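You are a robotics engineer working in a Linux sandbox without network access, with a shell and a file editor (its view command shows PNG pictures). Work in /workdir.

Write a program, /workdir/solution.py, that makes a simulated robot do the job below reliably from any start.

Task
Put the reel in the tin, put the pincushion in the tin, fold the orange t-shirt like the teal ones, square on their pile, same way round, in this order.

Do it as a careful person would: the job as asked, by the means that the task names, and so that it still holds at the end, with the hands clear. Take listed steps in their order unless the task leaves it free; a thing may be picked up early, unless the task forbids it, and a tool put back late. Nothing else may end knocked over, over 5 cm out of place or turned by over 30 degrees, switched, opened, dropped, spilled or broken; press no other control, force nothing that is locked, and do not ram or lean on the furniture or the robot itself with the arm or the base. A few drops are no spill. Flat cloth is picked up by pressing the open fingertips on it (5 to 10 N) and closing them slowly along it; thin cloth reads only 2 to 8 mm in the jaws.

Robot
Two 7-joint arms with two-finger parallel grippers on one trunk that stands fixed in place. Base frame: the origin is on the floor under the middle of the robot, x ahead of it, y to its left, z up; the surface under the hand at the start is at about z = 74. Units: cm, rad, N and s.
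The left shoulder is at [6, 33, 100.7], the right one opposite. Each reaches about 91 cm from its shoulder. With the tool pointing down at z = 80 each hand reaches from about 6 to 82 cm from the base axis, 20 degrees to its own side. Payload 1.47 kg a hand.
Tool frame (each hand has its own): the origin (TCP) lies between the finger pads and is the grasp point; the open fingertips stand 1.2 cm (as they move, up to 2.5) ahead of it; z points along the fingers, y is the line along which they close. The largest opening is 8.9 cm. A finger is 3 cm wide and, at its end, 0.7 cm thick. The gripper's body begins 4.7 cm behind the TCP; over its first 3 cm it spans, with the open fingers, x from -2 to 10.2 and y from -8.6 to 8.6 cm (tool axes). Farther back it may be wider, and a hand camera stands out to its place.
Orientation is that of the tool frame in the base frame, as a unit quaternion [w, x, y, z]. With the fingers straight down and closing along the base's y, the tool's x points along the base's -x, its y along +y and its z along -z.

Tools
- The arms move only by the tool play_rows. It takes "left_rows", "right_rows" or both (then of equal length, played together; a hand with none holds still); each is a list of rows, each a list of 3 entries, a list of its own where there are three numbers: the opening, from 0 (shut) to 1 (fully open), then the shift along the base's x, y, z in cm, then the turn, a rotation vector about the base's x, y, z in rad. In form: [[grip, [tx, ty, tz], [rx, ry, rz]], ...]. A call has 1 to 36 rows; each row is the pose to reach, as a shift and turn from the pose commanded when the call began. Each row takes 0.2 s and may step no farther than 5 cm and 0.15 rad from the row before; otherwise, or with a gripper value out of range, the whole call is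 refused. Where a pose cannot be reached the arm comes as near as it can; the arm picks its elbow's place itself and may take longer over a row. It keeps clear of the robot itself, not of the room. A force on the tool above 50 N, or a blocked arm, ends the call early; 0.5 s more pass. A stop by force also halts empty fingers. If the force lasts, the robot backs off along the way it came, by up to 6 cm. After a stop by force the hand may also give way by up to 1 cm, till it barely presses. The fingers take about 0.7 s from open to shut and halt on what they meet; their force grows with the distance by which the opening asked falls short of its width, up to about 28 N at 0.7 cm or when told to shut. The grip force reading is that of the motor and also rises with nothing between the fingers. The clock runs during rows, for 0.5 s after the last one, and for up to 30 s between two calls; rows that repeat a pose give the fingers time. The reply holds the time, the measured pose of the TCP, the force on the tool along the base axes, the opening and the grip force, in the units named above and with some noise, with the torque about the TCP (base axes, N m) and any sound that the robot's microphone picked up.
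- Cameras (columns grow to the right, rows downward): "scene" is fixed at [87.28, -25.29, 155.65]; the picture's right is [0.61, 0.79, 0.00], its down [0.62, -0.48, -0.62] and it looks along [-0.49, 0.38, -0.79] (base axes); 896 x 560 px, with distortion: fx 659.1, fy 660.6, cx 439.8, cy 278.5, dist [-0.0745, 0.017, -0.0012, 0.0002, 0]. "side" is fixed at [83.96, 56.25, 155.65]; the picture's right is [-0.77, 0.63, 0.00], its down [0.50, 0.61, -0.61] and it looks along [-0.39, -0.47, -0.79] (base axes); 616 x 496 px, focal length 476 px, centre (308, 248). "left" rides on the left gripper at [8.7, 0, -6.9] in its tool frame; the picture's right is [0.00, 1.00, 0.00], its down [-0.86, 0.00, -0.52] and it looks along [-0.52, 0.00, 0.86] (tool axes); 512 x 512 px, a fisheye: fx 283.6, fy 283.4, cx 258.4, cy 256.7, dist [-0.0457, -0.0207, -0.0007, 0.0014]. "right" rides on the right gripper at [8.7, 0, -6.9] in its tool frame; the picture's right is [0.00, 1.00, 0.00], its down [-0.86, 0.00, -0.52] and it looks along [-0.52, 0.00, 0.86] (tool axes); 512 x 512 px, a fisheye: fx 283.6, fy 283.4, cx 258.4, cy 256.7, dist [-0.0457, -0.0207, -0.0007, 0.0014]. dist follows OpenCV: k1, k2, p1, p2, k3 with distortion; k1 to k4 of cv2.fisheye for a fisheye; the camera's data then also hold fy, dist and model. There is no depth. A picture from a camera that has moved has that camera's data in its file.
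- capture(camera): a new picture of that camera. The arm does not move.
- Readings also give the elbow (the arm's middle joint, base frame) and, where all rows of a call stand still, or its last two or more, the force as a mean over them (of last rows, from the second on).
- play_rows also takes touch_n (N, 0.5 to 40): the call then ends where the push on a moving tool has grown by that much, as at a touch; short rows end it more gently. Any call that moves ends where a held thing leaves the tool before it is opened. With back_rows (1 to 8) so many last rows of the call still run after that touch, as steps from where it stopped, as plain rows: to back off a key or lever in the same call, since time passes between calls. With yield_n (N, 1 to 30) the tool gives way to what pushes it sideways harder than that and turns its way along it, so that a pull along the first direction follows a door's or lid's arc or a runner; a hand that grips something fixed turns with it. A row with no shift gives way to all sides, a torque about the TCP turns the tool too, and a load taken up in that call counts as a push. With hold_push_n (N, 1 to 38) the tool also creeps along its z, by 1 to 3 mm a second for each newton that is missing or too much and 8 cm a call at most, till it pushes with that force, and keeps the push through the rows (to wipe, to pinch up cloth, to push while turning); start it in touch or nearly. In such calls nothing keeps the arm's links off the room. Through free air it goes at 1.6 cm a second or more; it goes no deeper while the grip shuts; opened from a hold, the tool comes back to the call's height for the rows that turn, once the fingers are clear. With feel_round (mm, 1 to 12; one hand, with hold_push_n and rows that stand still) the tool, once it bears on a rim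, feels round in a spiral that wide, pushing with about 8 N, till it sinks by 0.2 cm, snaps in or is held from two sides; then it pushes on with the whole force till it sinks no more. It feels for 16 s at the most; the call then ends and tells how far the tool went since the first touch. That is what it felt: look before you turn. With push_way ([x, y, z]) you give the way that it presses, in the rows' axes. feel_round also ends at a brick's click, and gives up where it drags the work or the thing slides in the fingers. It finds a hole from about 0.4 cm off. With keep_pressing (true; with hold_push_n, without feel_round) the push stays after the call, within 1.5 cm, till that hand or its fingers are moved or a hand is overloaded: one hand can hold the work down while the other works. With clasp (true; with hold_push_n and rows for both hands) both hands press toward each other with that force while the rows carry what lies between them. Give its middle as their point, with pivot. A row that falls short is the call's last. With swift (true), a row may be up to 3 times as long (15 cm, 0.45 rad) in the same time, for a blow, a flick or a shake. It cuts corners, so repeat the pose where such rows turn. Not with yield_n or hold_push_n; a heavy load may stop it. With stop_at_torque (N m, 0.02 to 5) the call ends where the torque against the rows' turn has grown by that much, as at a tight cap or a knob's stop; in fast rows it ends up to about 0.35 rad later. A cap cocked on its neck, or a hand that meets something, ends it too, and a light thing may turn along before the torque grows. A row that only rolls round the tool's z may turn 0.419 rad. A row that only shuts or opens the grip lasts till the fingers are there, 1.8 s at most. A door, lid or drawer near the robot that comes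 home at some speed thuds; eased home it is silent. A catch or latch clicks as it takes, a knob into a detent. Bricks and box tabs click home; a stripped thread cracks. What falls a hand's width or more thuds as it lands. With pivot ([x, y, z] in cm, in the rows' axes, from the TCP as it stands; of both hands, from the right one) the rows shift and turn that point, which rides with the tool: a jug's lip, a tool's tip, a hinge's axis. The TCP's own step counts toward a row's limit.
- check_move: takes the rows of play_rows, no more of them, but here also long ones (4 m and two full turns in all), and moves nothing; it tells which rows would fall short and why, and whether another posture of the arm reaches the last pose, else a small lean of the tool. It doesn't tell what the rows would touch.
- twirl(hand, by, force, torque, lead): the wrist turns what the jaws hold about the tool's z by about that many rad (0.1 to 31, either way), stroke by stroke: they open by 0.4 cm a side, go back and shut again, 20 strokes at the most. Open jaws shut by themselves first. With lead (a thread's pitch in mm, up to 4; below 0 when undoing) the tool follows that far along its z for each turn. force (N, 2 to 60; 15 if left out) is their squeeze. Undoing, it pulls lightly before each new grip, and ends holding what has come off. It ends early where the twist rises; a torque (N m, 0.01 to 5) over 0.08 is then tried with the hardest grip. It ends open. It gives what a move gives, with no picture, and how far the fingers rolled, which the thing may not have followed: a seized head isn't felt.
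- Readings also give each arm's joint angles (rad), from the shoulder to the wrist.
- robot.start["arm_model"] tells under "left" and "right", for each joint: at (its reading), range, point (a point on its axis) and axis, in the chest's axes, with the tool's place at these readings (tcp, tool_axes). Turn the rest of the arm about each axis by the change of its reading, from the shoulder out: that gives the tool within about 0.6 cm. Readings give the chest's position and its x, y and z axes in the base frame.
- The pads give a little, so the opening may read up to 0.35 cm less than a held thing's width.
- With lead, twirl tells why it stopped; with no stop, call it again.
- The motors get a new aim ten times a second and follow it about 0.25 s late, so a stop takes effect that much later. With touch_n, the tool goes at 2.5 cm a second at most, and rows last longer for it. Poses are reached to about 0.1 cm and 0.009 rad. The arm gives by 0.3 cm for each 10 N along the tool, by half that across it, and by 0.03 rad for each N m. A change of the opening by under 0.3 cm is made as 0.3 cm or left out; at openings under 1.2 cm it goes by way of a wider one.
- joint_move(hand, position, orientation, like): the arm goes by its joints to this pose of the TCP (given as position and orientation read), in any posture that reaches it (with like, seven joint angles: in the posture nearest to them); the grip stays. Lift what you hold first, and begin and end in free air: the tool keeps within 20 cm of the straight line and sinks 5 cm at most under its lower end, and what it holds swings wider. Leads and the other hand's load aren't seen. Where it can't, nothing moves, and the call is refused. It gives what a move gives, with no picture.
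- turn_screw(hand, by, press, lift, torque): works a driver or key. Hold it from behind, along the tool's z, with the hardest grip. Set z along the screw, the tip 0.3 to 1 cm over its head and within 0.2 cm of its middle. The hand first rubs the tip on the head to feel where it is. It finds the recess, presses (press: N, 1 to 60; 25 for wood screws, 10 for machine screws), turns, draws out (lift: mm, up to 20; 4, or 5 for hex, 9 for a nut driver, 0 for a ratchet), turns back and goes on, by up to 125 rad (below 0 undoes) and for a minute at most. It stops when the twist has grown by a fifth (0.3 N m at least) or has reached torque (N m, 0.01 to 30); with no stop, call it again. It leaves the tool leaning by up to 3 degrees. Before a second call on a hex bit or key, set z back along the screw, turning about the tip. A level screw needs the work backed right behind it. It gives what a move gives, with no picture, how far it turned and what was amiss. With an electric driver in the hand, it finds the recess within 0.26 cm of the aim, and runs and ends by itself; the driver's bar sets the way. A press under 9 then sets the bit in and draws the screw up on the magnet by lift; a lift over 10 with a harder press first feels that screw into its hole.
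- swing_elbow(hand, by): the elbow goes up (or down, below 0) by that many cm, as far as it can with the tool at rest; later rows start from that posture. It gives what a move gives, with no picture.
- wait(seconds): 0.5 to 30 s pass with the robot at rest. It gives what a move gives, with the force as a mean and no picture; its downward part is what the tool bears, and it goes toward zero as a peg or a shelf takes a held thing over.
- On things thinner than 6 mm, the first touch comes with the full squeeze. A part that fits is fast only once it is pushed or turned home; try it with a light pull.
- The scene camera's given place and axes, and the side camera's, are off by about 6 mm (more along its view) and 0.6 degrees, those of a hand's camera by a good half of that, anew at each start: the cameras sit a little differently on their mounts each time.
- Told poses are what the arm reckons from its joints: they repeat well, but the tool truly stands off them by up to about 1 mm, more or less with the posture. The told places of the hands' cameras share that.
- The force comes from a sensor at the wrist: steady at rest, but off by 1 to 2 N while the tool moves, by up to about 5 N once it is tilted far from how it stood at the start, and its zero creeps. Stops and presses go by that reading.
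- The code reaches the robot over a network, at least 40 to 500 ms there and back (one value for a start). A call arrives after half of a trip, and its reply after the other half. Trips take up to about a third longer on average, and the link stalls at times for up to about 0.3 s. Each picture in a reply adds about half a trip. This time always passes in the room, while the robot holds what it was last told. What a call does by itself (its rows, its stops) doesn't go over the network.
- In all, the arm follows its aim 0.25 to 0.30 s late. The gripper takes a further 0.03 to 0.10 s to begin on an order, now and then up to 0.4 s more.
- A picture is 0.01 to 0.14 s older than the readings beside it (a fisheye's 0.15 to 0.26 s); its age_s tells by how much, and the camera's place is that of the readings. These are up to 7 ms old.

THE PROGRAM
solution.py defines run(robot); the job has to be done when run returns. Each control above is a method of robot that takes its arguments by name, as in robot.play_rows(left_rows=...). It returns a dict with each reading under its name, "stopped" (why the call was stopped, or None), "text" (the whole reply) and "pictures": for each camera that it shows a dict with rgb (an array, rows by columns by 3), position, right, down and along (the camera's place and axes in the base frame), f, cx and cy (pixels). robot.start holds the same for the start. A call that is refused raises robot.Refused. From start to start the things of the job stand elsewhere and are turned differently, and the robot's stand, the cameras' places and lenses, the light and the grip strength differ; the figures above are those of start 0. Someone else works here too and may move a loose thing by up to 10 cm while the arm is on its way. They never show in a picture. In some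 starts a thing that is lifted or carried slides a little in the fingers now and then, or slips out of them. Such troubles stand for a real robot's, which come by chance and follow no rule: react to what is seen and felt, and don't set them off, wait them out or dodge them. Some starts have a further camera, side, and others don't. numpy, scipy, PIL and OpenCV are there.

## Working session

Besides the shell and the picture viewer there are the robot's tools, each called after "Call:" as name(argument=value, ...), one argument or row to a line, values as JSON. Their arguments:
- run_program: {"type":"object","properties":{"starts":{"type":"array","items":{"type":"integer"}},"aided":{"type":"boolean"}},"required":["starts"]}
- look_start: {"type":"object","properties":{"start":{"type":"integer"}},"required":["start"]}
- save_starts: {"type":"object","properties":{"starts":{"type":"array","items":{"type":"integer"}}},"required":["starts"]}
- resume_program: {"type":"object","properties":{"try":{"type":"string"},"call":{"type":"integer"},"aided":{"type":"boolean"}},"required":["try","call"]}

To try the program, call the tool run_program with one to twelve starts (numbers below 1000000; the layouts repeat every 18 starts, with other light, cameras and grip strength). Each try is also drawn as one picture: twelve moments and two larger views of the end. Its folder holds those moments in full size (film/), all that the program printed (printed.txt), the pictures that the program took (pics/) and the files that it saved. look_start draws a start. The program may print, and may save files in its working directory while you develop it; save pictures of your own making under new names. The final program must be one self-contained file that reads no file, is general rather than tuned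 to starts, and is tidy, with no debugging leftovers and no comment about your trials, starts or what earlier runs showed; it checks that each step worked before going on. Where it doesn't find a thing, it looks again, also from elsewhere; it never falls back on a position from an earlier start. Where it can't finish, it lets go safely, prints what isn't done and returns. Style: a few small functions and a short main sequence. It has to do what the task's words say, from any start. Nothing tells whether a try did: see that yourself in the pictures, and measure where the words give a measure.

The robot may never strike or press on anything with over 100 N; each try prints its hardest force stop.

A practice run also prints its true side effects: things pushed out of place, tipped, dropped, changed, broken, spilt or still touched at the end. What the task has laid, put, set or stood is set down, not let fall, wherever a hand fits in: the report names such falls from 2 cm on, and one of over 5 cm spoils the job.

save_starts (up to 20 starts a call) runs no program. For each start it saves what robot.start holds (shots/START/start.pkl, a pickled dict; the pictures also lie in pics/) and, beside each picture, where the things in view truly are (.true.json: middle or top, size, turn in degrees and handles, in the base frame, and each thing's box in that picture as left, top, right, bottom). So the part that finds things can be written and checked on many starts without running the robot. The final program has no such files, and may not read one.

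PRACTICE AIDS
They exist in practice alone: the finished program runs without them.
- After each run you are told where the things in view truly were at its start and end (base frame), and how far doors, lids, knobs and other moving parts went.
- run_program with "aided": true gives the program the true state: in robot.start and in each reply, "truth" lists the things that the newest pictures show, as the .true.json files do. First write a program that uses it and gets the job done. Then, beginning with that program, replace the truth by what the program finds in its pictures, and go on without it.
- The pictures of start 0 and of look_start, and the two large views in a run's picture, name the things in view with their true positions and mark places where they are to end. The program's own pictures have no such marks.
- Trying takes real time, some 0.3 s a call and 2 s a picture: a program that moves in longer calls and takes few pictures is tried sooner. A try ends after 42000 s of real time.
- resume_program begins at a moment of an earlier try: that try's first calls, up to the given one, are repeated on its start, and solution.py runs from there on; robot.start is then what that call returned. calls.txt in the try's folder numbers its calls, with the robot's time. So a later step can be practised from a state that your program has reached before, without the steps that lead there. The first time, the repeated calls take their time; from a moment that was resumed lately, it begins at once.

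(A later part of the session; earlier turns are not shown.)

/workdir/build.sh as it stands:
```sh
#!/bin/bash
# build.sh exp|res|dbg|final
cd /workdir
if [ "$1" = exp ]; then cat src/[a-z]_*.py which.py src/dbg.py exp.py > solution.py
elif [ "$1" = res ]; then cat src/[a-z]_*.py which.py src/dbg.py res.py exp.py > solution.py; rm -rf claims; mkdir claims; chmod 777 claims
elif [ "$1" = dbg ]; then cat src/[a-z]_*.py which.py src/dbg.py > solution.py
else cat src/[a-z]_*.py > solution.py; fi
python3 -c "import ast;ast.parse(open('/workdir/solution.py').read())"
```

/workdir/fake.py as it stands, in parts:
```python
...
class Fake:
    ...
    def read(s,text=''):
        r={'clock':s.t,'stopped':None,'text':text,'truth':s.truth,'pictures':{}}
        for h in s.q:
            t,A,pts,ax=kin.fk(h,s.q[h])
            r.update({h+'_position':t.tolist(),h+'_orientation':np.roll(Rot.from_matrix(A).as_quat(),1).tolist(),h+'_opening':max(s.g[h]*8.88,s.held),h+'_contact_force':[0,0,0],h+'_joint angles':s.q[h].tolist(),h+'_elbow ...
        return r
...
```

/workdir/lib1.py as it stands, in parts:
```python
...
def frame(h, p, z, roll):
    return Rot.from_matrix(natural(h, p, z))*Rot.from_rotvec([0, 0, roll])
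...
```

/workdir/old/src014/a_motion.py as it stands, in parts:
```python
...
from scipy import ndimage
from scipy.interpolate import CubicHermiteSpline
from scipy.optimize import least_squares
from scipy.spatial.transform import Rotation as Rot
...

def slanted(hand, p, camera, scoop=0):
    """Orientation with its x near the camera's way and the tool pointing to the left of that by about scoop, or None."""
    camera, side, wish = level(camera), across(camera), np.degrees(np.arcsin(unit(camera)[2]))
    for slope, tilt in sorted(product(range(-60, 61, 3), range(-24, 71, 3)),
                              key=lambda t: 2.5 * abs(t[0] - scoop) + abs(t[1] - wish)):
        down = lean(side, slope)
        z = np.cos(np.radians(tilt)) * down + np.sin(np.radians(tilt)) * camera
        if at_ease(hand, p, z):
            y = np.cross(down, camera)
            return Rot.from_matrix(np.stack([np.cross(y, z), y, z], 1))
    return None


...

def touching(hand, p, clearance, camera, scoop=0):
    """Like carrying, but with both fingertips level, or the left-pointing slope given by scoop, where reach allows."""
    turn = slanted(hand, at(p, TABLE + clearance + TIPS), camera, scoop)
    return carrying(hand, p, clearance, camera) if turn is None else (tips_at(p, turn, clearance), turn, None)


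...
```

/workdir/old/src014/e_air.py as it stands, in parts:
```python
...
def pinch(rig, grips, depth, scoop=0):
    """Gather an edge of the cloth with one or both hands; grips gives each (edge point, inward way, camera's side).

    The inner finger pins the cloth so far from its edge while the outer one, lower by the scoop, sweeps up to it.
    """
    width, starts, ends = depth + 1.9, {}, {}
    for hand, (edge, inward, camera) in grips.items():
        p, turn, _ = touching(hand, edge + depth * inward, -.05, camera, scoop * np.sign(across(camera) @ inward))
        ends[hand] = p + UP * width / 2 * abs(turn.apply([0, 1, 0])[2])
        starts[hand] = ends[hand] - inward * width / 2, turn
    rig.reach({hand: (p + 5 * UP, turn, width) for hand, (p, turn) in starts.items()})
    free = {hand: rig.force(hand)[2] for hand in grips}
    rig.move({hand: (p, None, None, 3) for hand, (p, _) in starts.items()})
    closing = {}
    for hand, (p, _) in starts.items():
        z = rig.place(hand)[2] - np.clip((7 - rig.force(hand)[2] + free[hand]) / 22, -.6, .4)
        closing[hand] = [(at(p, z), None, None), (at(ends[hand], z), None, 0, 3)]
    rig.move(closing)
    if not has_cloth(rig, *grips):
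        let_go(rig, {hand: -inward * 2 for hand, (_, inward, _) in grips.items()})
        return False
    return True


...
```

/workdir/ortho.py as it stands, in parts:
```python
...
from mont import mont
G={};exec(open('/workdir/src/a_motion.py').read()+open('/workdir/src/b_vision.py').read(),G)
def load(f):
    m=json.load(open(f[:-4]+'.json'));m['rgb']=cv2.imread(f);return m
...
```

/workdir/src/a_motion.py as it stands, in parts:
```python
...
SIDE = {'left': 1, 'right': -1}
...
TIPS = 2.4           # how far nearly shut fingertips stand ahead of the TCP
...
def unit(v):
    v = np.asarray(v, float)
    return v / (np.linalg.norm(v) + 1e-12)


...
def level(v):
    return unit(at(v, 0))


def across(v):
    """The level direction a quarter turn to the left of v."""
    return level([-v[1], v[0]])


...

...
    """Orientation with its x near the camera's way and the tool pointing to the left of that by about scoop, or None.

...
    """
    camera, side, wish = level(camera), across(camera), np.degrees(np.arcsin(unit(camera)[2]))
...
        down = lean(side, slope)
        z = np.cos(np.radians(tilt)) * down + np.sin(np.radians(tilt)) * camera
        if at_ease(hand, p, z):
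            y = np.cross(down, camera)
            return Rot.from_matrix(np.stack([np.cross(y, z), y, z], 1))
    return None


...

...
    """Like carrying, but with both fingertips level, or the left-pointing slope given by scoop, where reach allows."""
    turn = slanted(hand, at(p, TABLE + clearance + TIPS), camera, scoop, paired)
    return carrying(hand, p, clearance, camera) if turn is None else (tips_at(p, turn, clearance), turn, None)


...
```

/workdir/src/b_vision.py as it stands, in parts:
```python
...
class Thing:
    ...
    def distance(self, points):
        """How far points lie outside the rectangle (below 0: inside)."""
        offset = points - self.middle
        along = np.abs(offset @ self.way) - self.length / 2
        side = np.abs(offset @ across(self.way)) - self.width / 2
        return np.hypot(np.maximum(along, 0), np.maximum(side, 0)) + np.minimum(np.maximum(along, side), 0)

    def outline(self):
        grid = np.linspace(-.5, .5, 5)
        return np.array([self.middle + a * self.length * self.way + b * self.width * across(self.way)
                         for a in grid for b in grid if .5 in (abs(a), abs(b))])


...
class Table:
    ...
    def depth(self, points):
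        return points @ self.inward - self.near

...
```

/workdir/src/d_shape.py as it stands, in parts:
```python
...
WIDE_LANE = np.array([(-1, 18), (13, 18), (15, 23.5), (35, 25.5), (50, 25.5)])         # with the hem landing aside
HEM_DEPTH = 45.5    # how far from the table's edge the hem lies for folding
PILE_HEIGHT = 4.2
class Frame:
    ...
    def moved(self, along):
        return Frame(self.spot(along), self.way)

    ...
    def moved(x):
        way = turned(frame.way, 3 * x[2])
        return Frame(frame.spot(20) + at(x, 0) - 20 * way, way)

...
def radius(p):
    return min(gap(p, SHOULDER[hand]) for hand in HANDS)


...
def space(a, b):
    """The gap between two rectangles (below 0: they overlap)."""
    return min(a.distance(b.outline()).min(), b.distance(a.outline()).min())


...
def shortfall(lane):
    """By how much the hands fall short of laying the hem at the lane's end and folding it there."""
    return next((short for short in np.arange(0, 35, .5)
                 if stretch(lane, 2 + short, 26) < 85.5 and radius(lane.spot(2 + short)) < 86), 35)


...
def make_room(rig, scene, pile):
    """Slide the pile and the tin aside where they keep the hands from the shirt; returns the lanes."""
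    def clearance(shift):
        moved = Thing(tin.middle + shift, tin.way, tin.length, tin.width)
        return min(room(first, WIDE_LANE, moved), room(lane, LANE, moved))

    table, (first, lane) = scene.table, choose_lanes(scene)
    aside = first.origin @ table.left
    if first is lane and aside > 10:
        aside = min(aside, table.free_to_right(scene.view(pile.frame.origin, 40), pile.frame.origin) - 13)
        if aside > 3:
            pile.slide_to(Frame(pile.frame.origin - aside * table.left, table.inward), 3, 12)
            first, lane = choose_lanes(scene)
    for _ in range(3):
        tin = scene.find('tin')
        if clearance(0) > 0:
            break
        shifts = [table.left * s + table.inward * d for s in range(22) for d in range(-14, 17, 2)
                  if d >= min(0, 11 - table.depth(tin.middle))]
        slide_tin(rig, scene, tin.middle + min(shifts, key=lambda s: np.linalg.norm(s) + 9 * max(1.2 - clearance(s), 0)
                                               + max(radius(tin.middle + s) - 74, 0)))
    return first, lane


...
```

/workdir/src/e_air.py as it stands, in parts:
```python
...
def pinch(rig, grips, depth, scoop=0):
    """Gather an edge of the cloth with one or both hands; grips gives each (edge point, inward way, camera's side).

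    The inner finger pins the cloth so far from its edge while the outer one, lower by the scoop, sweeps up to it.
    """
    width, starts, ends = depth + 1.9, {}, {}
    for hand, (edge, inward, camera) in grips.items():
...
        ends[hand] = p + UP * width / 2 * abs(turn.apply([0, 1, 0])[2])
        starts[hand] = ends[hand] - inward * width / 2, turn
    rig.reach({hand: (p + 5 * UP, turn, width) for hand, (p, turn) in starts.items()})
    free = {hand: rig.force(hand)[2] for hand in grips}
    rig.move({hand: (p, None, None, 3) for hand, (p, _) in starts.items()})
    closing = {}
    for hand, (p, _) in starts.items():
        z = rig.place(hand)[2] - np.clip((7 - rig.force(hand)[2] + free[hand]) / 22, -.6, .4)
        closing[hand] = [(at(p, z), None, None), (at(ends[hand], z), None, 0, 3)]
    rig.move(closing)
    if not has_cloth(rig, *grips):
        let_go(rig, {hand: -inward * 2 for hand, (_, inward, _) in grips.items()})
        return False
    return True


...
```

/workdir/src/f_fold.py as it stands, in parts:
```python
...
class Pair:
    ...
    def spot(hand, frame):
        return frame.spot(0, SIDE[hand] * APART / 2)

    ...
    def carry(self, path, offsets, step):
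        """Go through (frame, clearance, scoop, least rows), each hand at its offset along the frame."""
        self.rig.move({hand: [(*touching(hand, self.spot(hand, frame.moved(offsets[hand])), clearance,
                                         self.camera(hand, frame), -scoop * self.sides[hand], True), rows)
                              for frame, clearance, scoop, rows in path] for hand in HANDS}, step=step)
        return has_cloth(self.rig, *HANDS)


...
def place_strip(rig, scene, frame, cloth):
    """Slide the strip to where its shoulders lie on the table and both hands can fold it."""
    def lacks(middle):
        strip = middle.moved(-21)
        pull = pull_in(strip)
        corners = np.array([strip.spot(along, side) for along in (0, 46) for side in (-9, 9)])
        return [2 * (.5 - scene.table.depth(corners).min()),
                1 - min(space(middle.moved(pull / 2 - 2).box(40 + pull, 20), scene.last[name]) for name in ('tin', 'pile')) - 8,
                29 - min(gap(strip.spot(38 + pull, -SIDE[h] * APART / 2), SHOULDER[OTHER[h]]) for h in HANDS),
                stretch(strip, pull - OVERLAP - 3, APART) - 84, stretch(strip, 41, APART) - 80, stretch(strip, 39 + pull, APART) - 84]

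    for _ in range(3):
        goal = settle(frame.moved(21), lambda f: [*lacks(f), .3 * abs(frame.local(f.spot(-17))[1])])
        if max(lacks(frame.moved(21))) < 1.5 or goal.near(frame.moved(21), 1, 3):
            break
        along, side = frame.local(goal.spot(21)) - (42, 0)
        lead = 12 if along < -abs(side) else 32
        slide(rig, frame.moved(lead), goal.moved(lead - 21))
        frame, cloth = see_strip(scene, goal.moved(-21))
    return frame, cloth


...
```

```bash
cd /workdir; cat src/g_pile.py src/z_main.py src/dbg.py which.py dry.py; cat fake.py
```

```text
# ---------------------------------------------------------------- onto the pile

LAY_START, LAY_SCOOP, GRIP_SCOOP = 0., 20, 12


def see_bundle(scene, frame, under=0.):
    return see_folded(scene, frame, under + 1.2, ('orange',))


def unreachable(scene, frame):
    """What a place of a folded shirt lacks for both hands to take it up or lay it there."""
    back = frame.reversed()
    return [-1 - scene.table.depth(frame.box().outline()).min(), 1 - space(frame.box(), scene.last['tin']),
            stretch(back, 8, APART) - 79, .25 * (stretch(back, 8, APART) - 70)]


def bring_together(rig, scene, bundle, pile):
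    """Slide the pile, and if need be the folded shirt, to where both hands reach them; returns the shirt's place."""
    def pile_lacks(frame):
        return [*unreachable(scene, frame), stretch(frame.reversed(), -11, APART) - 83, .3 * (3 - space(frame.box(), bundle.box()))]

    def bundle_lacks(frame):
        return [*unreachable(scene, frame), 2.5 - space(frame.box(), goal.box())]

    bundle, cloth = see_bundle(scene, bundle)
    goal = settle(Frame(pile.frame.origin, bundle.way), pile_lacks)
    for _ in range(3):
        aside = settle(bundle, bundle_lacks)
        if aside.near(bundle, 2, 90):
            break
        slide(rig, bundle, aside, .5)
        bundle, cloth = see_bundle(scene, aside)
    pile.slide_to(goal, 2.5, 12)
    return see_bundle(scene, bundle)


def lay_on_pile(rig, bundle, cloth, pile):
    """Lift the folded shirt by its fold, bring its collar to the pile's, and lay it down from there."""
    pair = Pair(rig, [bundle.moved(-8), pile.moved(-8), pile.moved(11)])
    held = pair.take(bundle, cloth, GRIP_SCOOP)
    if held is None:
        return False
    grip = np.mean([*held.values()])
    hang, tips = extent(bundle, cloth, bundle.way, 0, 9) - grip, extent(bundle, cloth, bundle.way, 0, 9)
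    offsets, high = {hand: held[hand] - grip for hand in HANDS}, PILE_HEIGHT + hang + 4
    lifted, above = bundle.moved(grip + 5), pile.moved(tips - LAY_START)
    pair.carry([(bundle.moved(grip + 1), 6, GRIP_SCOOP, 1), (lifted, high, GRIP_SCOOP, 1)], offsets, 3.2)
    stage(pile)
    pair.carry([(lifted.toward(above, .5), high, LAY_SCOOP, 1), (above, high, LAY_SCOOP, 1), (above, high, LAY_SCOOP, 3)], offsets, 3.2)
    stage(pile)
    for along, clearance in [(tips - LAY_START - 1.5, hang - 1), (grip + .5 * hang, .5 * hang + 1.5), (grip + 2, 4), (grip, 1.2)]:
        pair.carry([(pile.moved(along), PILE_HEIGHT + clearance, LAY_SCOOP if clearance > 5 else GRIP_SCOOP, 1)], offsets, 2.5)
        stage(pile)
    let_go(rig, dict.fromkeys(HANDS, 1.5 * UP - pile.way))
    return True


def put_on_pile(rig, scene, bundle, pile):
    for _ in range(3):
        bundle, cloth = bring_together(rig, scene, bundle, pile)
        box = rectangle(cloth, bundle.way)
        if box.length > 30 or box.width > 27:
            raise Failed('the shirt did not stay folded')
        if lay_on_pile(rig, bundle, cloth, pile.frame):
            pile.loaded = True
            return see_bundle(scene, pile.frame, PILE_HEIGHT)
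    raise Failed('the folded shirt could not be put on the pile')


# ---------------------------------------------------------------- the job

def put_down(rig, scene):
    """Lower whatever the hands hold onto the table, open them and lift them clear."""
    for hand in HANDS:
        if not rig.jaws[hand] and rig.opening(hand) > .1:
            camera = rig.turn(hand).apply([1, 0, 0]) + 1e-3 * outward(hand, rig.place(hand))
            spot = free_spot(scene, hand) if rig.place(hand)[2] > TABLE + 14 else rig.place(hand)
            rig.move({hand: [carrying(hand, spot, height, camera) for height in (max(rig.place(hand)[2] - TABLE, 9), 9)]})
            rig.move({hand: carrying(hand, spot, .5, camera)}, step=1.5, touch_n=4)
            let_go(rig, {hand: 0 * UP}, 6)


def fold_shirt(rig, scene):
    pile, tin_home = Pile(rig, scene), scene.find('tin').middle
    try:
        frame, cloth = lay_out(rig, scene, *make_room(rig, scene, pile))
        put_on_pile(rig, scene, fold(rig, scene, frame, cloth), pile)
    finally:
        put_down(rig, scene)
        pile.slide_to(pile.home)
        return_tin(rig, scene, tin_home)


def run(robot):
    rig, scene = Rig(robot), None
    to_do = ['put the reel in the tin', 'put the pincushion in the tin', 'fold the shirt onto the pile']
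    try:
        scene = Scene(rig)
        for name in ('reel', 'pincushion'):
            put_in_tin(rig, scene, name)
            to_do.pop(0)
        fold_shirt(rig, scene)
    except (Failed, robot.Refused) as trouble:
        print(f"Not done: {', '.join(to_do)} ({trouble}).")
        if scene:
            put_down(rig, scene)
    rig.move({hand: rig.rest(hand) for hand in HANDS})

import json, time, pickle
LOG = open('log.txt', 'w'); T0 = time.time()
def log(*a): print(*a, file=LOG, flush=True)
_call = Rig.call
def _logged(self, tool, **a):
    import sys
    r = _call(self, tool, **a); self.n = getattr(self, 'n', 0) + 1; L = self.state
    f = sys._getframe(1); who = []
    while f and len(who) < 3 and f.f_code.co_name != '<module>':
        if f.f_code.co_name not in ('move', 'picture', 'reach', 'view', 'g', '<lambda>'): who.append(f'{f.f_code.co_name}:{f.f_lineno}')
        f = f.f_back
    if tool == 'capture':
        p = r['pictures'][a['camera']]
        meta = {k: (v.tolist() if hasattr(v, 'tolist') else v) for k, v in p.items() if k != 'rgb'}
        meta['jaws'] = L.get(a['camera'] + '_opening'); meta['who'] = who; meta['truth'] = shirt_truth(self)
        name = f"c{self.n:03d}_{a['camera']}"
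        json.dump(meta, open(name + '.json', 'w')); cv2.imwrite(name + '.png', p['rgb'][..., ::-1])
        T = meta['truth']
        log(f'#{self.n} pic', name, who[:2], json.dumps([T['own_corners'], T['neck'], T['lies_open'], T['top_z']]) if T and who[-1][:3] not in ('put', 'fin', '__i', 'pic') else '')
    else:
        hs = [h for h in HANDS if h + '_rows' in a or a.get('hand') == h]
        log(f'#{self.n}', tool[:5], len(a.get('left_rows') or a.get('right_rows') or []), who[:2], 't=%.1f r=%d' % (L['clock'], time.time() - T0),
            *[f"{h[0].upper()}{np.round(self.place(h),1).tolist()} F{np.round(self.force(h),1).tolist()} o={self.opening(h)} e={L[h+'_elbow'][1]:.0f} q={np.round(L[h+'_joint angles'],1).tolist()}".replace(', ', ',') for h in hs])
        extra = [l for l in r['text'].split('\n') if not l.startswith(('left_', 'right_', 'clock', 'chest', 'left joints', 'right joints'))]
        if extra: log('   TEXT', extra)
    if L['clock'] > 400 and not S.get('late') and tool == 'capture': S['late'] = 1; raise Failed('time')
    return r
Rig.call = _logged
def shirt_truth(rig):
    for t in rig.state.get('truth') or []:
        if t['name'] == 'orange t-shirt': return t
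S = {}
def r1(x): return str(np.round(x, 1).tolist()).replace(', ', ',')
def hook(name, after=None, before=None):
    f = globals()[name]
    def g(*a, **k):
        if before: before(*a, **k)
        r = f(*a, **k)
        if after:
            try: after(r, *a, **k)
            except Exception as e: log('M hook', name, repr(e))
        return r
    globals()[name] = g
_init = Scene.__init__
def _scene(self, rig): S['rig'] = rig; S['scene'] = self; _init(self, rig)
Scene.__init__ = _scene
def snap(*a, **k): S['rig'].picture('scene')
def rel(f): tb = S['scene'].table; return f'(s{f.origin @ tb.left:.1f} d{tb.depth(f.origin):.1f} a{angle(tb.inward, f.way):.0f})'
def tr(frame=None):
    T = shirt_truth(S['rig'])
    if T: P = np.array(T['own_corners'] + [T['neck']]); return r1(P if frame is None else frame.local(P)) + f" z{T['top_z']}"
def teal(frame):
    return [(r1(frame.local(np.array(t['centre']))), round((t['yaw'] + 90 - angle(UP[::-1], frame.way) + 90) % 180 - 90)) for t in S['rig'].state.get('truth') or [] if 'teal' in t['name']]
def profile(frame, cloth, stations): return ' '.join(r1(half_widths(frame, cloth, s, stations)) for s in (1, -1))
def clock(): return 't%.0f' % S['rig'].state['clock']
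def stage(frame):
    snap(); log('M  stage', tr(frame), r1([p[2] - 74 for p in shirt_truth(S['rig'])['own_corners'][:2]]) if shirt_truth(S['rig']) else '')
hook('choose_lanes', lambda r, *a: log('M lanes', clock(), rel(r[0]), rel(r[1]), shortfall(r[1])))
hook('slide_tin', lambda r, *a: log('M tin slid'))
hook('take_flap', lambda r, rig, p, w: log('M flap', r, r1(p), 'o', rig.opening(r[0]), 'S3', r1(shirt_truth(rig)['own_corners'][3]) if shirt_truth(rig) else ''))
hook('lowest_tip', lambda r, rig, top: log('M tip', None if r is None else r1(r), 'S2,h1', r1(shirt_truth(rig)['own_corners'][2:0:-1]) if shirt_truth(rig) else ''))
hook('take_other_sleeve', lambda r, rig, *a: (log('M other', r, rig.opening('left'), rig.opening('right')), snap()))
hook('hem_corners', lambda r, *a: log('M hem', clock(), r and r1(gap(*r.values()))))
hook('pinch', lambda r, rig, grips, *a: log('M grip', r, [rig.opening(h) for h in grips]))
hook('lies_flat', lambda r, scene, frame, *a: log('M flat', clock(), r, rel(frame), tr(frame)))
hook('slide', lambda r, rig, a, b, *c: log('M slide', rel(a), rel(b), c))
hook('press', lambda r, rig, hand, p, f: log('M press', r1(rig.place(hand)[2] - p[2]), r1(rig.force(hand))))
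hook('turn_in', lambda r, rig, frame, edge, end, lift: (log('M side', r1(frame.local(edge)), r1(frame.local(end))), stage(frame)))
hook('see_strip', lambda r, *a: log('M strip', clock(), rel(r[0]), profile(*r, (2, 10, 20, 30, 37)), 'L', r1([extent(*r, r[0].way, s) for s in (6.8, 0, -6.8)])))
hook('fold_across', lambda r, rig, frame, cloth: log('M across', r1(pull_in(frame)), r and rel(r)))
def _folded(r, scene, frame, lift, colours):
    b = rectangle(r[1], r[0].way)
    log('M see', clock(), '+'.join(colours), lift, rel(r[0]), r1([b.length, b.width]), 'ends', r1([extent(*r, s * r[0].way, 0, 9) for s in (-1, 1)]), profile(*r, (-8, 0, 7)),
        teal(r[0]) if lift > 3 else '', tr(r[0]) if 'orange' in colours else '')
hook('see_folded', _folded)
VAR = {'A': (1.5, 1.5, 8.1, 0), 'B': (4, 1.5, 8.1, 2), 'C': (7, 1.5, 8.1, 0), 'D': (4, 0, 8.1, -2), 'E': (7, 0, 8.1, 2), 'F': (4, 3, 8.6, 0)}
PLAN = {0: 'A', 1: 'B', 5: 'C', 6: 'D', 7: 'E', 9: 'F', 15: 'A', 16: 'C', 14: 'F', 8: 'D', 2: 'B', 4: 'C'}
_run = run
def run(robot):
    global SLEEVE_LIFT, SLEEVE_DRAW, CREASE, LAY_START, put_in_tin
    S['var'] = PLAN.get(which(robot), 'B'); SLEEVE_LIFT, SLEEVE_DRAW, CREASE, LAY_START = VAR[S['var']]; log('M var', S['var'])
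    _run(robot)
WHICH={(39.74, 23.71, 108.97): 0, (37.83, 26.69, 106.56): 1, (46.1, -4.05, 97.48): 2, (38.13, 52.19, 110.51): 3, (46.26, -1.21, 103.63): 4, (37.47, 27.2, 110.48): 5, (41.91, 19.74, 101.53): 6, (49.62, 30.4, 101.66): 7, (41.04, 49.24, 108.72): 8, (43.5, 15.67, 105.31): 9, (48.36, 41.55, 102.19): 10, (45.52, -8.29, 99.76): 11, (40.27, 22.82, 105.77): 12, (38.64, 42.9, 105.39): 13, (41.6, 48.78, 105.79): 14, (38.33, 25.85, 105.91): 15, (44.21, 13.63, 106.52): 16, (44.2, 29.98, 104.23): 17}
def which(robot): return min(WHICH.items(), key=lambda kv: np.linalg.norm(np.array(kv[0])-robot.start["left_position"]))[1]
import sys,os,pickle,numpy as np
sys.path.insert(0,'/workdir');D=f'/tmp/dry{os.getpid()%1 if not os.environ.get("D") else os.environ["D"]}';os.makedirs(D,exist_ok=True);os.chdir(D)
from fake import Fake
import json,glob
L=pickle.load(open('/workdir/layouts.pkl','rb'))
src=open('/workdir/solution.py').read();V=os.environ.get('V')
for i in map(int,sys.argv[1:]):
    G={};exec(compile(src,'solution.py','exec'),G);o=L[i];R=Fake(i);Frame=G['Frame'];at=G['at']
    tb=G['Table'].__new__(G['Table']);tb.inward=o['inward'];tb.near=o['near'];tb.left=G['across'](tb.inward);G['Table']=lambda p:tb
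    things={n:G['Thing'](*o[n]) for n in('tin','pile')};G['put_in_tin']=lambda *a:None
    if things['pile'].way@tb.inward<0: things['pile'].way=-things['pile'].way
    sh=[t for f in glob.glob(f'/workdir/shots/{i}/pics/*.true.json') for t in json.load(open(f))['things'] if t['name'].startswith('orange')][0]
    things['shirt']=G['Thing'](np.array(sh['centre']),tb.inward,20,20)
    import copy
    def find(s,n,hand=None):
        for k in things: s.last[k]=s.last.get(k) or copy.deepcopy(things[k])
        s.last[n]=copy.deepcopy(things[n]);s.view(things[n].middle,40,hand);return s.last[n]
    G['Scene'].find=find;G['see']=lambda n,*a,**k:copy.deepcopy(things.get(n))
    S={'f':None,'poly':np.array(sh['corners']),'half':None,'z':.5}
    def wrap(name,after=None,before=None):
        f=G[name]
        def g(*a,**k):
            if before: before(*a,**k)
            r=f(*a,**k)
            if after: after(r,*a,**k)
            return r
        G[name]=g
    def paint():
        pl=things['pile'];T=[(np.array([pl.middle*[1,1,0]+[0,0,78]+pl.way*a*11.4+G['across'](pl.way)*b*9.4 for a,b in((1,1),(1,-1),(-1,-1),(-1,1))]),(60,170,160))]
        if S['f'] is None: return T+[(S['poly'],(200,100,40))]
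        l,r=S['half'];P=np.array([S['f'].spot(a,b)+[0,0,S['z']] for a,b in np.concatenate([l,r[::-1]*(1,-1)])])
        return T+[(P,(200,100,40))]
    R.paint=paint
    def rel(f): return f'(s{f.origin@tb.left:.0f} d{tb.depth(f.origin):.0f} a{G["angle"](tb.inward,f.way):.0f})'
    def tin_after(r,rig,scene,goal): print('  tin',(at(goal-things['tin'].middle,0)@np.array([tb.left,tb.inward]).T).round(0));things['tin'].middle=goal.copy()
    wrap('slide_tin',tin_after)
    def lanes(r,scene): S['first'],S['lane']=r;print('  lanes',rel(r[0]),rel(r[1]),'short',G['shortfall'](r[1]),'pile',rel(Frame(things['pile'].middle,things['pile'].way)))
    wrap('choose_lanes',lanes)
    def ff(scene,toward=None):
        if toward is not None: return S['first'].spot(39,0),toward
        scene.find('shirt');s=np.array(sh['own_corners'][3]);w=G['level'](s-sh['centre']);return at(s,75)-w*.5,w
    G['find_flap']=ff
    def tip_before(rig,top): S['f']=None;S['poly']=[top,top+[-5,8,-30],top+[-1,-1,-39],top+[3,-8,-30]]
    wrap('lowest_tip',lambda r,*a:V and print('  tip err',None if r is None else (r-S['poly'][2]).round(1)),tip_before)
    F=G['FLAT'];N=np.array([(0,9.8),(43,9.2),(41,0)]);B=np.array([(-11,9.8),(11,9.3)])
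    def opened(r,rig,scene,lane,toward):
        far=max(d for d in range(1,32) if G['stretch'](Frame(lane.spot(45.5,2.5),tb.inward).moved(d).reversed(),0,45)<88 or d==1)
        S['f']=Frame(lane.spot(45.5-min(far-8,22)-0,-2),G['turned'](lane.way,5));h=np.array([(0,15.5),(14,16),(16,22),(20,20)]);S['half']=[h,h]
    wrap('open_by_sleeves',opened)
    def laid(r,rig,corners,now,lane): S['f']=Frame(lane.spot(G['shortfall'](lane)+.6,.5),G['turned'](lane.way,2));S['half']=[F,F]
    wrap('lay_by_hem',laid)
    tb.free_to_right=lambda *a:{3:33,8:33,7:33,14:33}.get(i,24)
    def slid(r,rig,here,there,top=0):
        if top>3: things['pile']=G['Thing'](there.spot(*here.local(things['pile'].middle)),G['turned'](things['pile'].way,.95*G['angle'](here.way,there.way)),22.9,18.9)
        if top<3 or top>4.5: q=here.local(S['f'].origin);S['f']=Frame(there.spot(*q),G['turned'](S['f'].way,.95*G['angle'](here.way,there.way)))
        print('  slide',top,rel(here),rel(there))
    wrap('slide',slid)
    def side(r,rig,table,frame,cloth,sign): S['half'][sign<0]=N if sign<0 else np.array([(0,8),(5,14.5),(20,9),(43,9.2),(41,0)])
    wrap('fold_sleeve',side)
    def corner(r,rig,frame,cloth,sign): S['half'][sign<0]=N
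    wrap('fold_corner',corner)
    def acr(r,rig,frame,cloth): print('  across',rel(frame),'pull',round(G['pull_in'](frame)),rel(r));S['f']=r;S['half']=[B,B];S['z']=1.2
    wrap('fold_across',acr)
    def drawn(r,rig,frame,cloth,pile): S['f']=Frame(pile.spot(*S.get('off',(0,0))),pile.way);S['z']=5.4;print('  lay',rel(frame),rel(pile),'space',round(G['space'](frame.box(),pile.box()),1),'radii',[round(G['stretch'](f.reversed(),a,13.6)) for f,a in((frame,8),(pile,-11),(pile,8))])
    wrap('lay_on_pile',drawn)
    print('==',i)
    G['run'](R);G['LOG'].flush();print('  t',round(R.t))
    prev=''
    for l in open('log.txt'):
        if '!!' in l: print('   ',prev[:62].split('t=')[0],l.strip()[5:170])
        elif l[0]!='#' and 'TEXT' not in l and V: print('    ',l.strip())
        prev=l
"""offline stand-in: DLS IK, synthetic pictures of flat polygons"""
import numpy as np, pickle, cv2, copy
from scipy.spatial.transform import Rotation as Rot
import kin
LIM=np.array(kin.M['left']['range'])
def ik(h,q,p,R,iters=12):
    q=np.array(q,float)
    for i in range(iters):
        t,A,pts,ax=kin.fk(h,q)
        e=np.r_[(p-t)/100,.3*Rot.from_matrix(R@A.T).as_rotvec()]
        J=np.r_[np.cross(ax,(t-pts)/100).T,.3*ax.T]
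        Ji=J.T@np.linalg.inv(J@J.T+2e-4*np.eye(6))
        g=np.zeros(7);g[2]=-.03*q[2]
        near=np.maximum(q-(LIM[:,1]-.4),0)+np.minimum(q-(LIM[:,0]+.4),0);g-=.3*near
        d=Ji@e+(np.eye(7)-Ji@J)@g
        q=np.clip(q+d*min(1,.25/abs(d).max()),LIM[:,0],LIM[:,1])
        if i>2 and np.linalg.norm(e)<5e-4:break
    t,A,pts,ax=kin.fk(h,q)
    return q,np.linalg.norm(t-p),Rot.from_matrix(R@A.T).magnitude()
def seg(a,b,c,d):
    s=np.linspace(0,1,9)[:,None];P=a+(b-a)*s;Q=c+(d-c)*s
    return np.linalg.norm(P[:,None]-Q[None],axis=-1).min()
def links(h,q):
    t,A,pts,ax=kin.fk(h,q);w=t-24.7*A[:,2]-7.6*(pts[6]-pts[5]-((pts[6]-pts[5])@A[:,2])*A[:,2])/7.6
    el=pts[3];f=t-24.7*A[:,2]
    return [(pts[1],el,6),(el,pts[5],5),(pts[5],f,5),(f,t-6*A[:,2],5.5),(t-6*A[:,2],t,2.5),(t-7*A[:,2],t-7*A[:,2]+10*A[:,0],2.5)]
class Fake:
    class Refused(Exception):pass
    def __init__(s,i,verbose=True):
        D=pickle.load(open(f'/workdir/shots/{i}/start.pkl','rb'));s.start=D;s.v=verbose
        s.q={h:np.array(D[h+'_joint angles']) for h in('left','right')};s.g={h:1. for h in s.q};s.t=0;s.held=.3;s.paint=None;s.truth=None;s.bad=[]
        s.cmd={h:kin.fk(h,s.q[h])[:2] for h in s.q}
    def read(s,text=''):
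        r={'clock':s.t,'stopped':None,'text':text,'truth':s.truth,'pictures':{}}
        for h in s.q:
            t,A,pts,ax=kin.fk(h,s.q[h])
            r.update({h+'_position':t.tolist(),h+'_orientation':np.roll(Rot.from_matrix(A).as_quat(),1).tolist(),h+'_opening':max(s.g[h]*8.88,s.held),h+'_contact_force':[0,0,0],h+'_joint angles':s.q[h].tolist(),h+'_elbow':pts[3].tolist(),h+'_finger_force':0})
        return r
    def play_rows(s,left_rows=None,right_rows=None,**o):
        rows={h:r for h,r in(('left',left_rows),('right',right_rows)) if r};n=len(next(iter(rows.values())));assert 1<=n<=36 and all(len(r)==n for r in rows.values())
        base=dict(s.cmd);msg=[];Q={h:[] for h in rows};dmin=(99,);k3=3 if o.get('swift') else 1
        for k in range(n):
            for h,r in rows.items():
                g,d,w=r[k];p=base[h][0]+d;R=Rot.from_rotvec(w).as_matrix()@base[h][1]
                assert np.linalg.norm(p-s.cmd[h][0])<=5.001*k3,'step';assert Rot.from_matrix(R@s.cmd[h][1].T).magnitude()<=.1501*k3,'turn'
                q,ep,er=ik(h,s.q[h],p,R,25);jump=abs(q-s.q[h]).max();s.q[h]=q;s.cmd[h]=(p,R);s.g[h]=g;Q[h].append(q)
                if ep>.5 or er>.04:msg.append(f'{h} short row {k} {ep:.1f} {er:.2f}')
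                if jump>.5:msg.append(f'{h} jump {jump:.1f} row {k}')
            A,B=links('left',s.q['left']),links('right',s.q['right'])
            dmin=min(dmin,min((seg(a,b,c,d)-r1-r2,i,j,k) for i,(a,b,r1) in enumerate(A) for j,(c,d,r2) in enumerate(B)))
        s.t+=.2*n+.5
        if msg and __import__('os').environ.get('Q'): print({h:np.round(Q[h],1) for h in Q})
        for h in rows:
            q=np.array(Q[h])
            if abs(q[:,2]).max()>.8 or q[:,3].max()>2.8 or q[:,5].min()<-1 or abs(q[:,4]).max()>1.5 or abs(q[:,6]).max()>2.7:
                msg.append(f'{h} q3 {abs(q[:,2]).max():.1f} q4 {q[:,3].max():.2f} q5 {abs(q[:,4]).max():.1f} q6 {q[:,5].min():.1f} q7 {abs(q[:,6]).max():.1f}')
        if dmin[0]<1.5:msg.append(f'arms {dmin[0]:.0f} L{dmin[1]} R{dmin[2]} row{dmin[3]}')
        return s.read('\n'.join('!! '+m for m in msg[:2]+msg[2:][-2:]))
    def joint_move(s,hand,position,orientation,like=None):
        R=Rot.from_quat(np.roll(orientation,-1)).as_matrix();s.q[hand]=ik(hand,like,np.array(position),R,50)[0];s.cmd[hand]=(np.array(position),R);s.t+=3;return s.read()
    def swing_elbow(s,hand,by): s.t+=1;return s.read('!! swing')
    def wait(s,seconds): s.t+=seconds;return s.read()
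    def capture(s,camera):
        c=dict(s.start['pictures'][camera])
        if camera in s.q:
            t,A,_,_=kin.fk(camera,s.q[camera]);c.update(position=(t+A@[8.7,0,-6.9]).tolist(),right=(A@[0,1,0]).tolist(),down=(A@[-.857,0,-.515]).tolist(),along=(A@[-.515,0,.857]).tolist())
        im=np.full_like(c['rgb'],70)
        from cam import project
        for P,col in (s.paint() if s.paint else []):
            P=np.array(P,float);P=np.concatenate([np.linspace(a,b,12) for a,b in zip(P,np.roll(P,-1,0))]);u,v=project(c,P);ok=u>-900
            if ok.sum()>2:cv2.fillPoly(im,[np.stack([u,v],1)[ok].round().astype('i4')],col)
        c['rgb']=im;return {'pictures':{camera:c},'truth':s.truth,'text':''}
```

```bash
cd /workdir; python3 - <<'E'
import re
p='src/a_motion.py';s=open(p).read()
s=s.replace("from scipy.interpolate import CubicHermiteSpline\n","")
s=s.replace('''def slanted(hand, p, camera, scoop=0):
    """Orientation with its x near the camera's way and the tool pointing to the left of that by about scoop, or None."""
    camera, side, wish = level(camera), across(camera), np.degrees(np.arcsin(unit(camera)[2]))
    for slope, tilt in sorted(product(range(-60, 61, 3), range(-24, 71, 3)),
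                              key=lambda t: 2.5 * abs(t[0] - scoop) + abs(t[1] - wish)):
''','''def slanted(hand, p, camera, scoop=0, paired=False):
    """Orientation with its x near the camera's way and the tool pointing to the left of that by about scoop, or None.

    Paired with the other hand, the wrist never leans toward it.
    """
    camera, side, wish = level(camera), across(camera), np.degrees(np.arcsin(unit(camera)[2]))
    tilts = [tilt for tilt in range(-24, 71, 3) if not paired or (tilt - wish) * camera[1] * SIDE[hand] < 1]
    for slope, tilt in sorted(product(range(-60, 61, 3), tilts), key=lambda t: 2.5 * abs(t[0] - scoop) + abs(t[1] - wish)):
''')
s=s.replace('''def touching(hand, p, clearance, camera, scoop=0):''','''def touching(hand, p, clearance, camera, scoop=0, paired=False):''')
s=s.replace('''TABLE + clearance + TIPS), camera, scoop)
    return carrying''','''TABLE + clearance + TIPS), camera, scoop, paired)
    return carrying''')
open(p,'w').write(s)
p='src/f_fold.py';s=open(p).read()
s=s.replace("-scoop * self.sides[hand]), rows)","-scoop * self.sides[hand], True), rows)")
open(p,'w').write(s)
p='src/e_air.py';s=open(p).read()
s=s.replace('''        p, turn, _ = touching(hand, edge + depth * inward, -.05, camera, scoop * np.sign(across(camera) @ inward))''','''        p, turn, _ = touching(hand, edge + depth * inward, -.05, camera, scoop * np.sign(across(camera) @ inward), scoop > 0)''')
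open(p,'w').write(s)
E
./build.sh dbg; (D=b python3 dry.py 3 8 9 14 > /tmp/b.txt 2>&1 &) ; python3 dry.py 4 2 11 5; sleep 5; cat /tmp/b.txt
```

```text
== 4
  lanes (s8 d45 a180) (s39 d23 a-90) short 0.0 pile (s-26 d37 a-26)
  tin [12. -2.]
  slide 0 (s7 d25 a-88) (s15 d16 a-103)
  across (s46 d24 a-103) pull 22 (s22 d18 a77)
  slide 0.5 (s22 d18 a77) (s10 d13 a59)
  slide 4.2 (s-26 d37 a-27) (s10 d13 a59)
Not done: fold the shirt onto the pile (the cloth is not where it was left).
  t 192
== 2
  lanes (s8 d46 a180) (s39 d26 a-90) short 0.0 pile (s-27 d36 a-33)
  tin [ 11. -10.]
  slide 0 (s7 d28 a-88) (s12 d21 a-104)
  across (s43 d28 a-103) pull 22 (s20 d23 a77)
  slide 0.5 (s20 d23 a77) (s23 d15 a63)
  slide 4.2 (s-27 d36 a-33) (s-7 d13 a50)
  lay (s23 d15 a63) (s-7 d14 a45) space 1.8 radii [71, 84, 77]
  slide 4.9 (s-4 d17 a39) (s-27 d36 a-33)
  slide 4.9 (s-24 d32 a-24) (s-27 d36 a-33)
  tin [-11.  10.]
  t 256
    #134 play_ 18 ['pinch:981', 'take:1308']  ['!! arms 1 L5 R3 row15']
    #135 play_ 3 ['pinch:983', 'take:1308']  ['!! arms 1 L5 R3 row0']
    #136 play_ 4 ['pinch:988', 'take:1308']  ['!! arms 1 L5 R3 row2']
    #137 play_ 9 ['carry:1312', 'lay_on_pile:1420']  ['!! arms 1 L5 R3 row5']
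    #145 play_ 5 ['carry:1312', 'lay_on_pile:1425']  ['!! arms 1 L5 R3 row4']
    #147 play_ 2 ['carry:1312', 'lay_on_pile:1425']  ['!! arms 1 L5 R3 row0']
== 11
  lanes (s6 d46 a180) (s40 d26 a-90) short 0.0 pile (s-29 d31 a-11)
  tin [ 17. -10.]
  slide 0 (s8 d28 a-88) (s12 d21 a-103)
  across (s43 d28 a-102) pull 22 (s19 d23 a78)
  slide 0.5 (s19 d23 a78) (s22 d16 a64)
  slide 4.2 (s-29 d31 a-11) (s-8 d13 a48)
  lay (s22 d16 a64) (s-8 d14 a44) space 2.0 radii [71, 84, 77]
  slide 4.9 (s-5 d18 a38) (s-29 d31 a-11)
  slide 4.9 (s-28 d26 a-2) (s-29 d31 a-11)
  tin [-17.  10.]
  t 254
    #134 play_ 18 ['pinch:981', 'take:1308']  ['!! arms 1 L5 R3 row15']
    #135 play_ 3 ['pinch:983', 'take:1308']  ['!! arms 1 L5 R3 row0']
    #136 play_ 4 ['pinch:988', 'take:1308']  ['!! arms 1 L5 R3 row2']
    #137 play_ 9 ['carry:1312', 'lay_on_pile:1420']  ['!! arms 1 L5 R3 row5']
    #145 play_ 5 ['carry:1312', 'lay_on_pile:1425']  ['!! arms 1 L5 R3 row4']
== 5
  lanes (s10 d46 a180) (s10 d46 a180) short 4.5 pile (s-22 d33 a11)
  slide 4.2 (s-22 d33 a11) (s-32 d33 a0)
  lanes (s1 d46 a180) (s1 d46 a180) short 4.5 pile (s-32 d33 a1)
  tin [2. 0.]
  slide 0 (s0 d29 a-178) (s1 d35 a178)
  across (s1 d47 a179) pull 20 (s1 d25 a-1)
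  slide 4.2 (s-32 d33 a1) (s-23 d19 a12)
  lay (s1 d25 a-1) (s-23 d19 a11) space 2.9 radii [64, 83, 71]
  slide 4.9 (s-23 d19 a11) (s-22 d33 a11)
  tin [-2.  0.]
  t 229
    #149 play_ 5 ['let_go:1001', 'lay_on_pile:1427']  ['!! left q3 0.1 q4 1.13 q5 0.2 q6 1.0 q7 2.7']
== 3
  lanes (s31 d46 a180) (s31 d46 a180) short 12.0 pile (s-2 d32 a19)
  slide 4.2 (s-2 d32 a19) (s-22 d32 a-0)
  lanes (s12 d46 a180) (s12 d46 a180) short 1.0 pile (s-22 d31 a1)
  slide 0 (s12 d32 a-178) (s12 d35 a180)
  across (s12 d47 a180) pull 20 (s12 d24 a-0)
  slide 4.2 (s-22 d32 a1) (s-18 d27 a12)
  lay (s12 d24 a-0) (s-18 d27 a12) space 9.3 radii [65, 83, 70]
  slide 4.9 (s-18 d27 a12) (s-2 d32 a19)
  t 208
== 8
  lanes (s31 d46 a180) (s31 d46 a180) short 16.5 pile (s-4 d30 a33)
  slide 4.2 (s-4 d30 a33) (s-24 d30 a-0)
  lanes (s12 d46 a180) (s12 d46 a180) short 6.0 pile (s-24 d30 a2)
  slide 0 (s11 d27 a-178) (s12 d35 a179)
  across (s12 d46 a179) pull 22 (s12 d22 a-1)
  slide 4.2 (s-24 d30 a2) (s-18 d22 a13)
  lay (s12 d22 a-1) (s-18 d22 a13) space 9.3 radii [68, 83, 71]
  slide 4.9 (s-18 d22 a12) (s-4 d30 a33)
  t 206
== 9
  lanes (s-7 d46 a180) (s-7 d46 a180) short 0.0 pile (s-42 d22 a24)
  slide 0 (s-8 d33 a-178) (s-8 d35 a-180)
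  across (s-8 d47 a-180) pull 18 (s-8 d26 a0)
  slide 4.2 (s-42 d22 a24) (s-31 d13 a2)
  lay (s-8 d26 a0) (s-31 d13 a4) space 3.7 radii [64, 83, 71]
  slide 4.9 (s-31 d13 a3) (s-42 d22 a24)
  t 213
    #129 play_ 5 ['carry:1312', 'lay_on_pile:1425']  ['!! left q3 0.0 q4 1.04 q5 0.3 q6 1.0 q7 2.7']
    #131 play_ 2 ['carry:1312', 'lay_on_pile:1425']  ['!! left q3 0.0 q4 1.10 q5 0.2 q6 1.0 q7 2.7']
    #133 play_ 5 ['let_go:1001', 'lay_on_pile:1427']  ['!! left q3 0.1 q4 1.13 q5 0.2 q6 1.0 q7 2.7']
== 14
  lanes (s32 d46 a180) (s32 d46 a180) short 12.0 pile (s-4 d29 a4)
  slide 4.2 (s-4 d29 a4) (s-24 d29 a0)
  lanes (s13 d46 a180) (s13 d46 a180) short 1.0 pile (s-24 d29 a0)
  slide 0 (s12 d32 a-178) (s12 d35 a-180)
  across (s12 d47 a-180) pull 20 (s12 d24 a0)
  slide 4.2 (s-24 d29 a0) (s-20 d24 a11)
  lay (s12 d24 a0) (s-20 d24 a10) space 12.1 radii [65, 83, 70]
  slide 4.9 (s-20 d24 a10) (s-4 d29 a4)
  t 204
```

```bash
cd /workdir; python3 - <<'E'
p='src/d_shape.py';s=open(p).read()
s=s.replace('''    return min(a.distance(b.outline()).min(), b.distance(a.outline()).min())''','''    ways = np.array([a.way, across(a.way), b.way, across(b.way)]).T
    a, b = a.outline() @ ways, b.outline() @ ways
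    return max((a.min(0) - b.max(0)).max(), (b.min(0) - a.max(0)).max())''')
s=s.replace("HEM_DEPTH = 45.5 ","HEM_DEPTH = 46.  ").replace("radius(lane.spot(2 + short)) < 86)","radius(lane.spot(2 + short)) < 87)")
s=s.replace("first is lane and aside > 10","first is lane and aside > 12")
open(p,'w').write(s)
p='src/f_fold.py';s=open(p).read()
s=s.replace("return [2 * (.5 - scene.table.depth(corners).min()),","return [.8 - scene.table.depth(corners).min(),").replace("if max(lacks(frame.moved(21))) < 1.5 or","if max(lacks(frame.moved(21))) < 1.8 or")
open(p,'w').write(s)
E
./build.sh dbg; (D=b python3 dry.py 0 5 13 15 > /tmp/b.txt 2>&1 &) ; python3 dry.py 4 2 11 ; sleep 15; cat /tmp/b.txt; python3 - <<'E'
import pickle,numpy as np
L=pickle.load(open('/workdir/layouts.pkl','rb'))
for i in (2,4,11):
    o=L[i];inw=o['inward'];left=np.array([-inw[1],inw[0],0])
    print(i,o['near'],inw,[(n,round(o[n][0]@left),round(o[n][0]@inw-o['near'])) for n in ('tin','pile')])
E
```

```text
== 4
  lanes (s8 d46 a180) (s39 d23 a-90) short 0.0 pile (s-26 d37 a-26)
  tin [12. -2.]
  slide 0 (s7 d25 a-88) (s15 d16 a-104)
  across (s46 d24 a-103) pull 22 (s22 d18 a77)
  slide 0.5 (s22 d18 a77) (s27 d11 a73)
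  slide 4.2 (s-26 d37 a-27) (s-2 d12 a61)
  lay (s27 d11 a73) (s-2 d12 a57) space 1.8 radii [73, 84, 79]
  slide 4.9 (s-1 d14 a52) (s-26 d37 a-27)
  slide 4.9 (s-24 d35 a-18) (s-26 d37 a-27)
  tin [-12.   2.]
  t 255
    #134 play_ 18 ['pinch:983', 'take:1310']  ['!! arms 1 L5 R3 row15']
    #135 play_ 3 ['pinch:985', 'take:1310']  ['!! arms 1 L5 R3 row0']
    #136 play_ 4 ['pinch:990', 'take:1310']  ['!! arms 1 L5 R3 row2']
    #137 play_ 9 ['carry:1314', 'lay_on_pile:1422']  ['!! arms 1 L5 R3 row0']
== 2
  lanes (s8 d46 a180) (s39 d26 a-90) short 0.0 pile (s-27 d36 a-33)
  tin [ 11. -10.]
  slide 0 (s7 d28 a-88) (s12 d20 a-103)
  across (s43 d28 a-103) pull 22 (s20 d22 a77)
  slide 0.5 (s20 d22 a77) (s23 d15 a62)
  slide 4.2 (s-27 d36 a-33) (s-7 d13 a50)
  lay (s23 d15 a63) (s-7 d14 a45) space 1.8 radii [71, 84, 77]
  slide 4.9 (s-4 d17 a39) (s-27 d36 a-33)
  slide 4.9 (s-24 d32 a-23) (s-27 d36 a-33)
  tin [-11.  10.]
  t 256
    #134 play_ 18 ['pinch:983', 'take:1310']  ['!! arms 1 L5 R3 row15']
    #135 play_ 3 ['pinch:985', 'take:1310']  ['!! arms 1 L5 R3 row0']
    #136 play_ 4 ['pinch:990', 'take:1310']  ['!! arms 1 L5 R3 row2']
    #137 play_ 9 ['carry:1314', 'lay_on_pile:1422']  ['!! arms 1 L5 R3 row5']
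    #145 play_ 5 ['carry:1314', 'lay_on_pile:1427']  ['!! arms 1 L5 R3 row4']
    #147 play_ 2 ['carry:1314', 'lay_on_pile:1427']  ['!! arms 1 L5 R3 row0']
== 11
  lanes (s7 d46 a180) (s40 d26 a-90) short 0.0 pile (s-29 d31 a-11)
  tin [ 17. -10.]
  slide 0 (s8 d28 a-88) (s12 d21 a-103)
  across (s43 d28 a-102) pull 22 (s19 d23 a78)
  slide 0.5 (s19 d23 a78) (s22 d16 a62)
  slide 4.2 (s-29 d31 a-11) (s-8 d13 a48)
  lay (s22 d16 a62) (s-8 d14 a44) space 2.1 radii [71, 84, 76]
  slide 4.9 (s-5 d18 a38) (s-29 d31 a-11)
  slide 4.9 (s-28 d26 a-2) (s-29 d31 a-11)
  tin [-17.  10.]
  t 254
    #134 play_ 18 ['pinch:983', 'take:1310']  ['!! arms 1 L5 R3 row15']
    #135 play_ 3 ['pinch:985', 'take:1310']  ['!! arms 1 L5 R3 row0']
    #136 play_ 4 ['pinch:990', 'take:1310']  ['!! arms 1 L5 R3 row2']
    #137 play_ 9 ['carry:1314', 'lay_on_pile:1422']  ['!! arms 1 L5 R3 row5']
    #145 play_ 5 ['carry:1314', 'lay_on_pile:1427']  ['!! arms 1 L5 R3 row4']
== 0
  lanes (s-1 d46 a180) (s-1 d46 a180) short 0.0 pile (s-37 d36 a34)
  across (s-2 d46 a-178) pull 14 (s-2 d30 a2)
  slide 4.2 (s-37 d36 a34) (s-26 d21 a9)
  lay (s-2 d30 a2) (s-26 d21 a11) space 2.5 radii [64, 83, 71]
  slide 4.9 (s-26 d21 a11) (s-37 d36 a34)
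  t 180
    #112 play_ 5 ['carry:1314', 'lay_on_pile:1427']  ['!! left q3 0.0 q4 1.02 q5 0.2 q6 1.0 q7 2.7']
    #114 play_ 2 ['carry:1314', 'lay_on_pile:1427']  ['!! left q3 0.1 q4 1.07 q5 0.2 q6 1.0 q7 2.7']
    #116 play_ 5 ['let_go:1003', 'lay_on_pile:1429']  ['!! left q3 0.1 q4 1.09 q5 0.2 q6 1.0 q7 2.7']
== 5
  lanes (s10 d46 a180) (s10 d46 a180) short 5.0 pile (s-22 d33 a11)
  tin [11.  0.]
  slide 0 (s9 d29 a-178) (s10 d35 a-180)
  across (s10 d47 a-180) pull 22 (s10 d22 a0)
  slide 4.2 (s-22 d33 a11) (s-15 d24 a17)
  lay (s10 d22 a0) (s-15 d24 a17) space 3.4 radii [66, 83, 71]
  slide 4.9 (s-15 d24 a16) (s-22 d33 a11)
  tin [-11.   0.]
  t 214
== 13
  lanes (s10 d46 a180) (s10 d46 a180) short 0.5 pile (s-27 d19 a10)
  slide 0 (s10 d33 a-178) (s10 d35 a180)
  across (s10 d47 a-180) pull 19 (s10 d25 a0)
  lay (s10 d26 a-0) (s-27 d19 a10) space 15.5 radii [65, 82, 71]
  t 169
    #112 play_ 5 ['carry:1314', 'lay_on_pile:1427']  ['!! left q3 0.0 q4 1.00 q5 0.2 q6 1.0 q7 2.7']
    #114 play_ 2 ['carry:1314', 'lay_on_pile:1427']  ['!! left q3 0.1 q4 1.11 q5 0.2 q6 1.0 q7 2.8']
    #116 play_ 5 ['let_go:1003', 'lay_on_pile:1429']  ['!! left q3 0.1 q4 1.14 q5 0.1 q6 1.0 q7 2.8']
== 15
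  lanes (s10 d46 a180) (s10 d46 a180) short 5.0 pile (s-27 d20 a34)
  tin [9. 0.]
  slide 0 (s9 d29 a-178) (s10 d35 a-180)
  across (s10 d47 a-180) pull 22 (s10 d22 a0)
  slide 4.2 (s-27 d20 a34) (s-24 d16 a7)
  lay (s10 d22 a0) (s-24 d16 a9) space 12.9 radii [66, 83, 70]
  slide 4.9 (s-24 d16 a8) (s-27 d20 a34)
  tin [-9.  0.]
  t 211
2 47.25 [ 0.74314483 -0.66913061  0.        ] [('tin', 37, 22), ('pile', -27, 36)]
4 51.75 [ 0.72537437 -0.68835458  0.        ] [('tin', 39, 14), ('pile', -26, 37)]
11 46.25 [ 0.74314483 -0.66913061  0.        ] [('tin', 31, 22), ('pile', -29, 31)]
```

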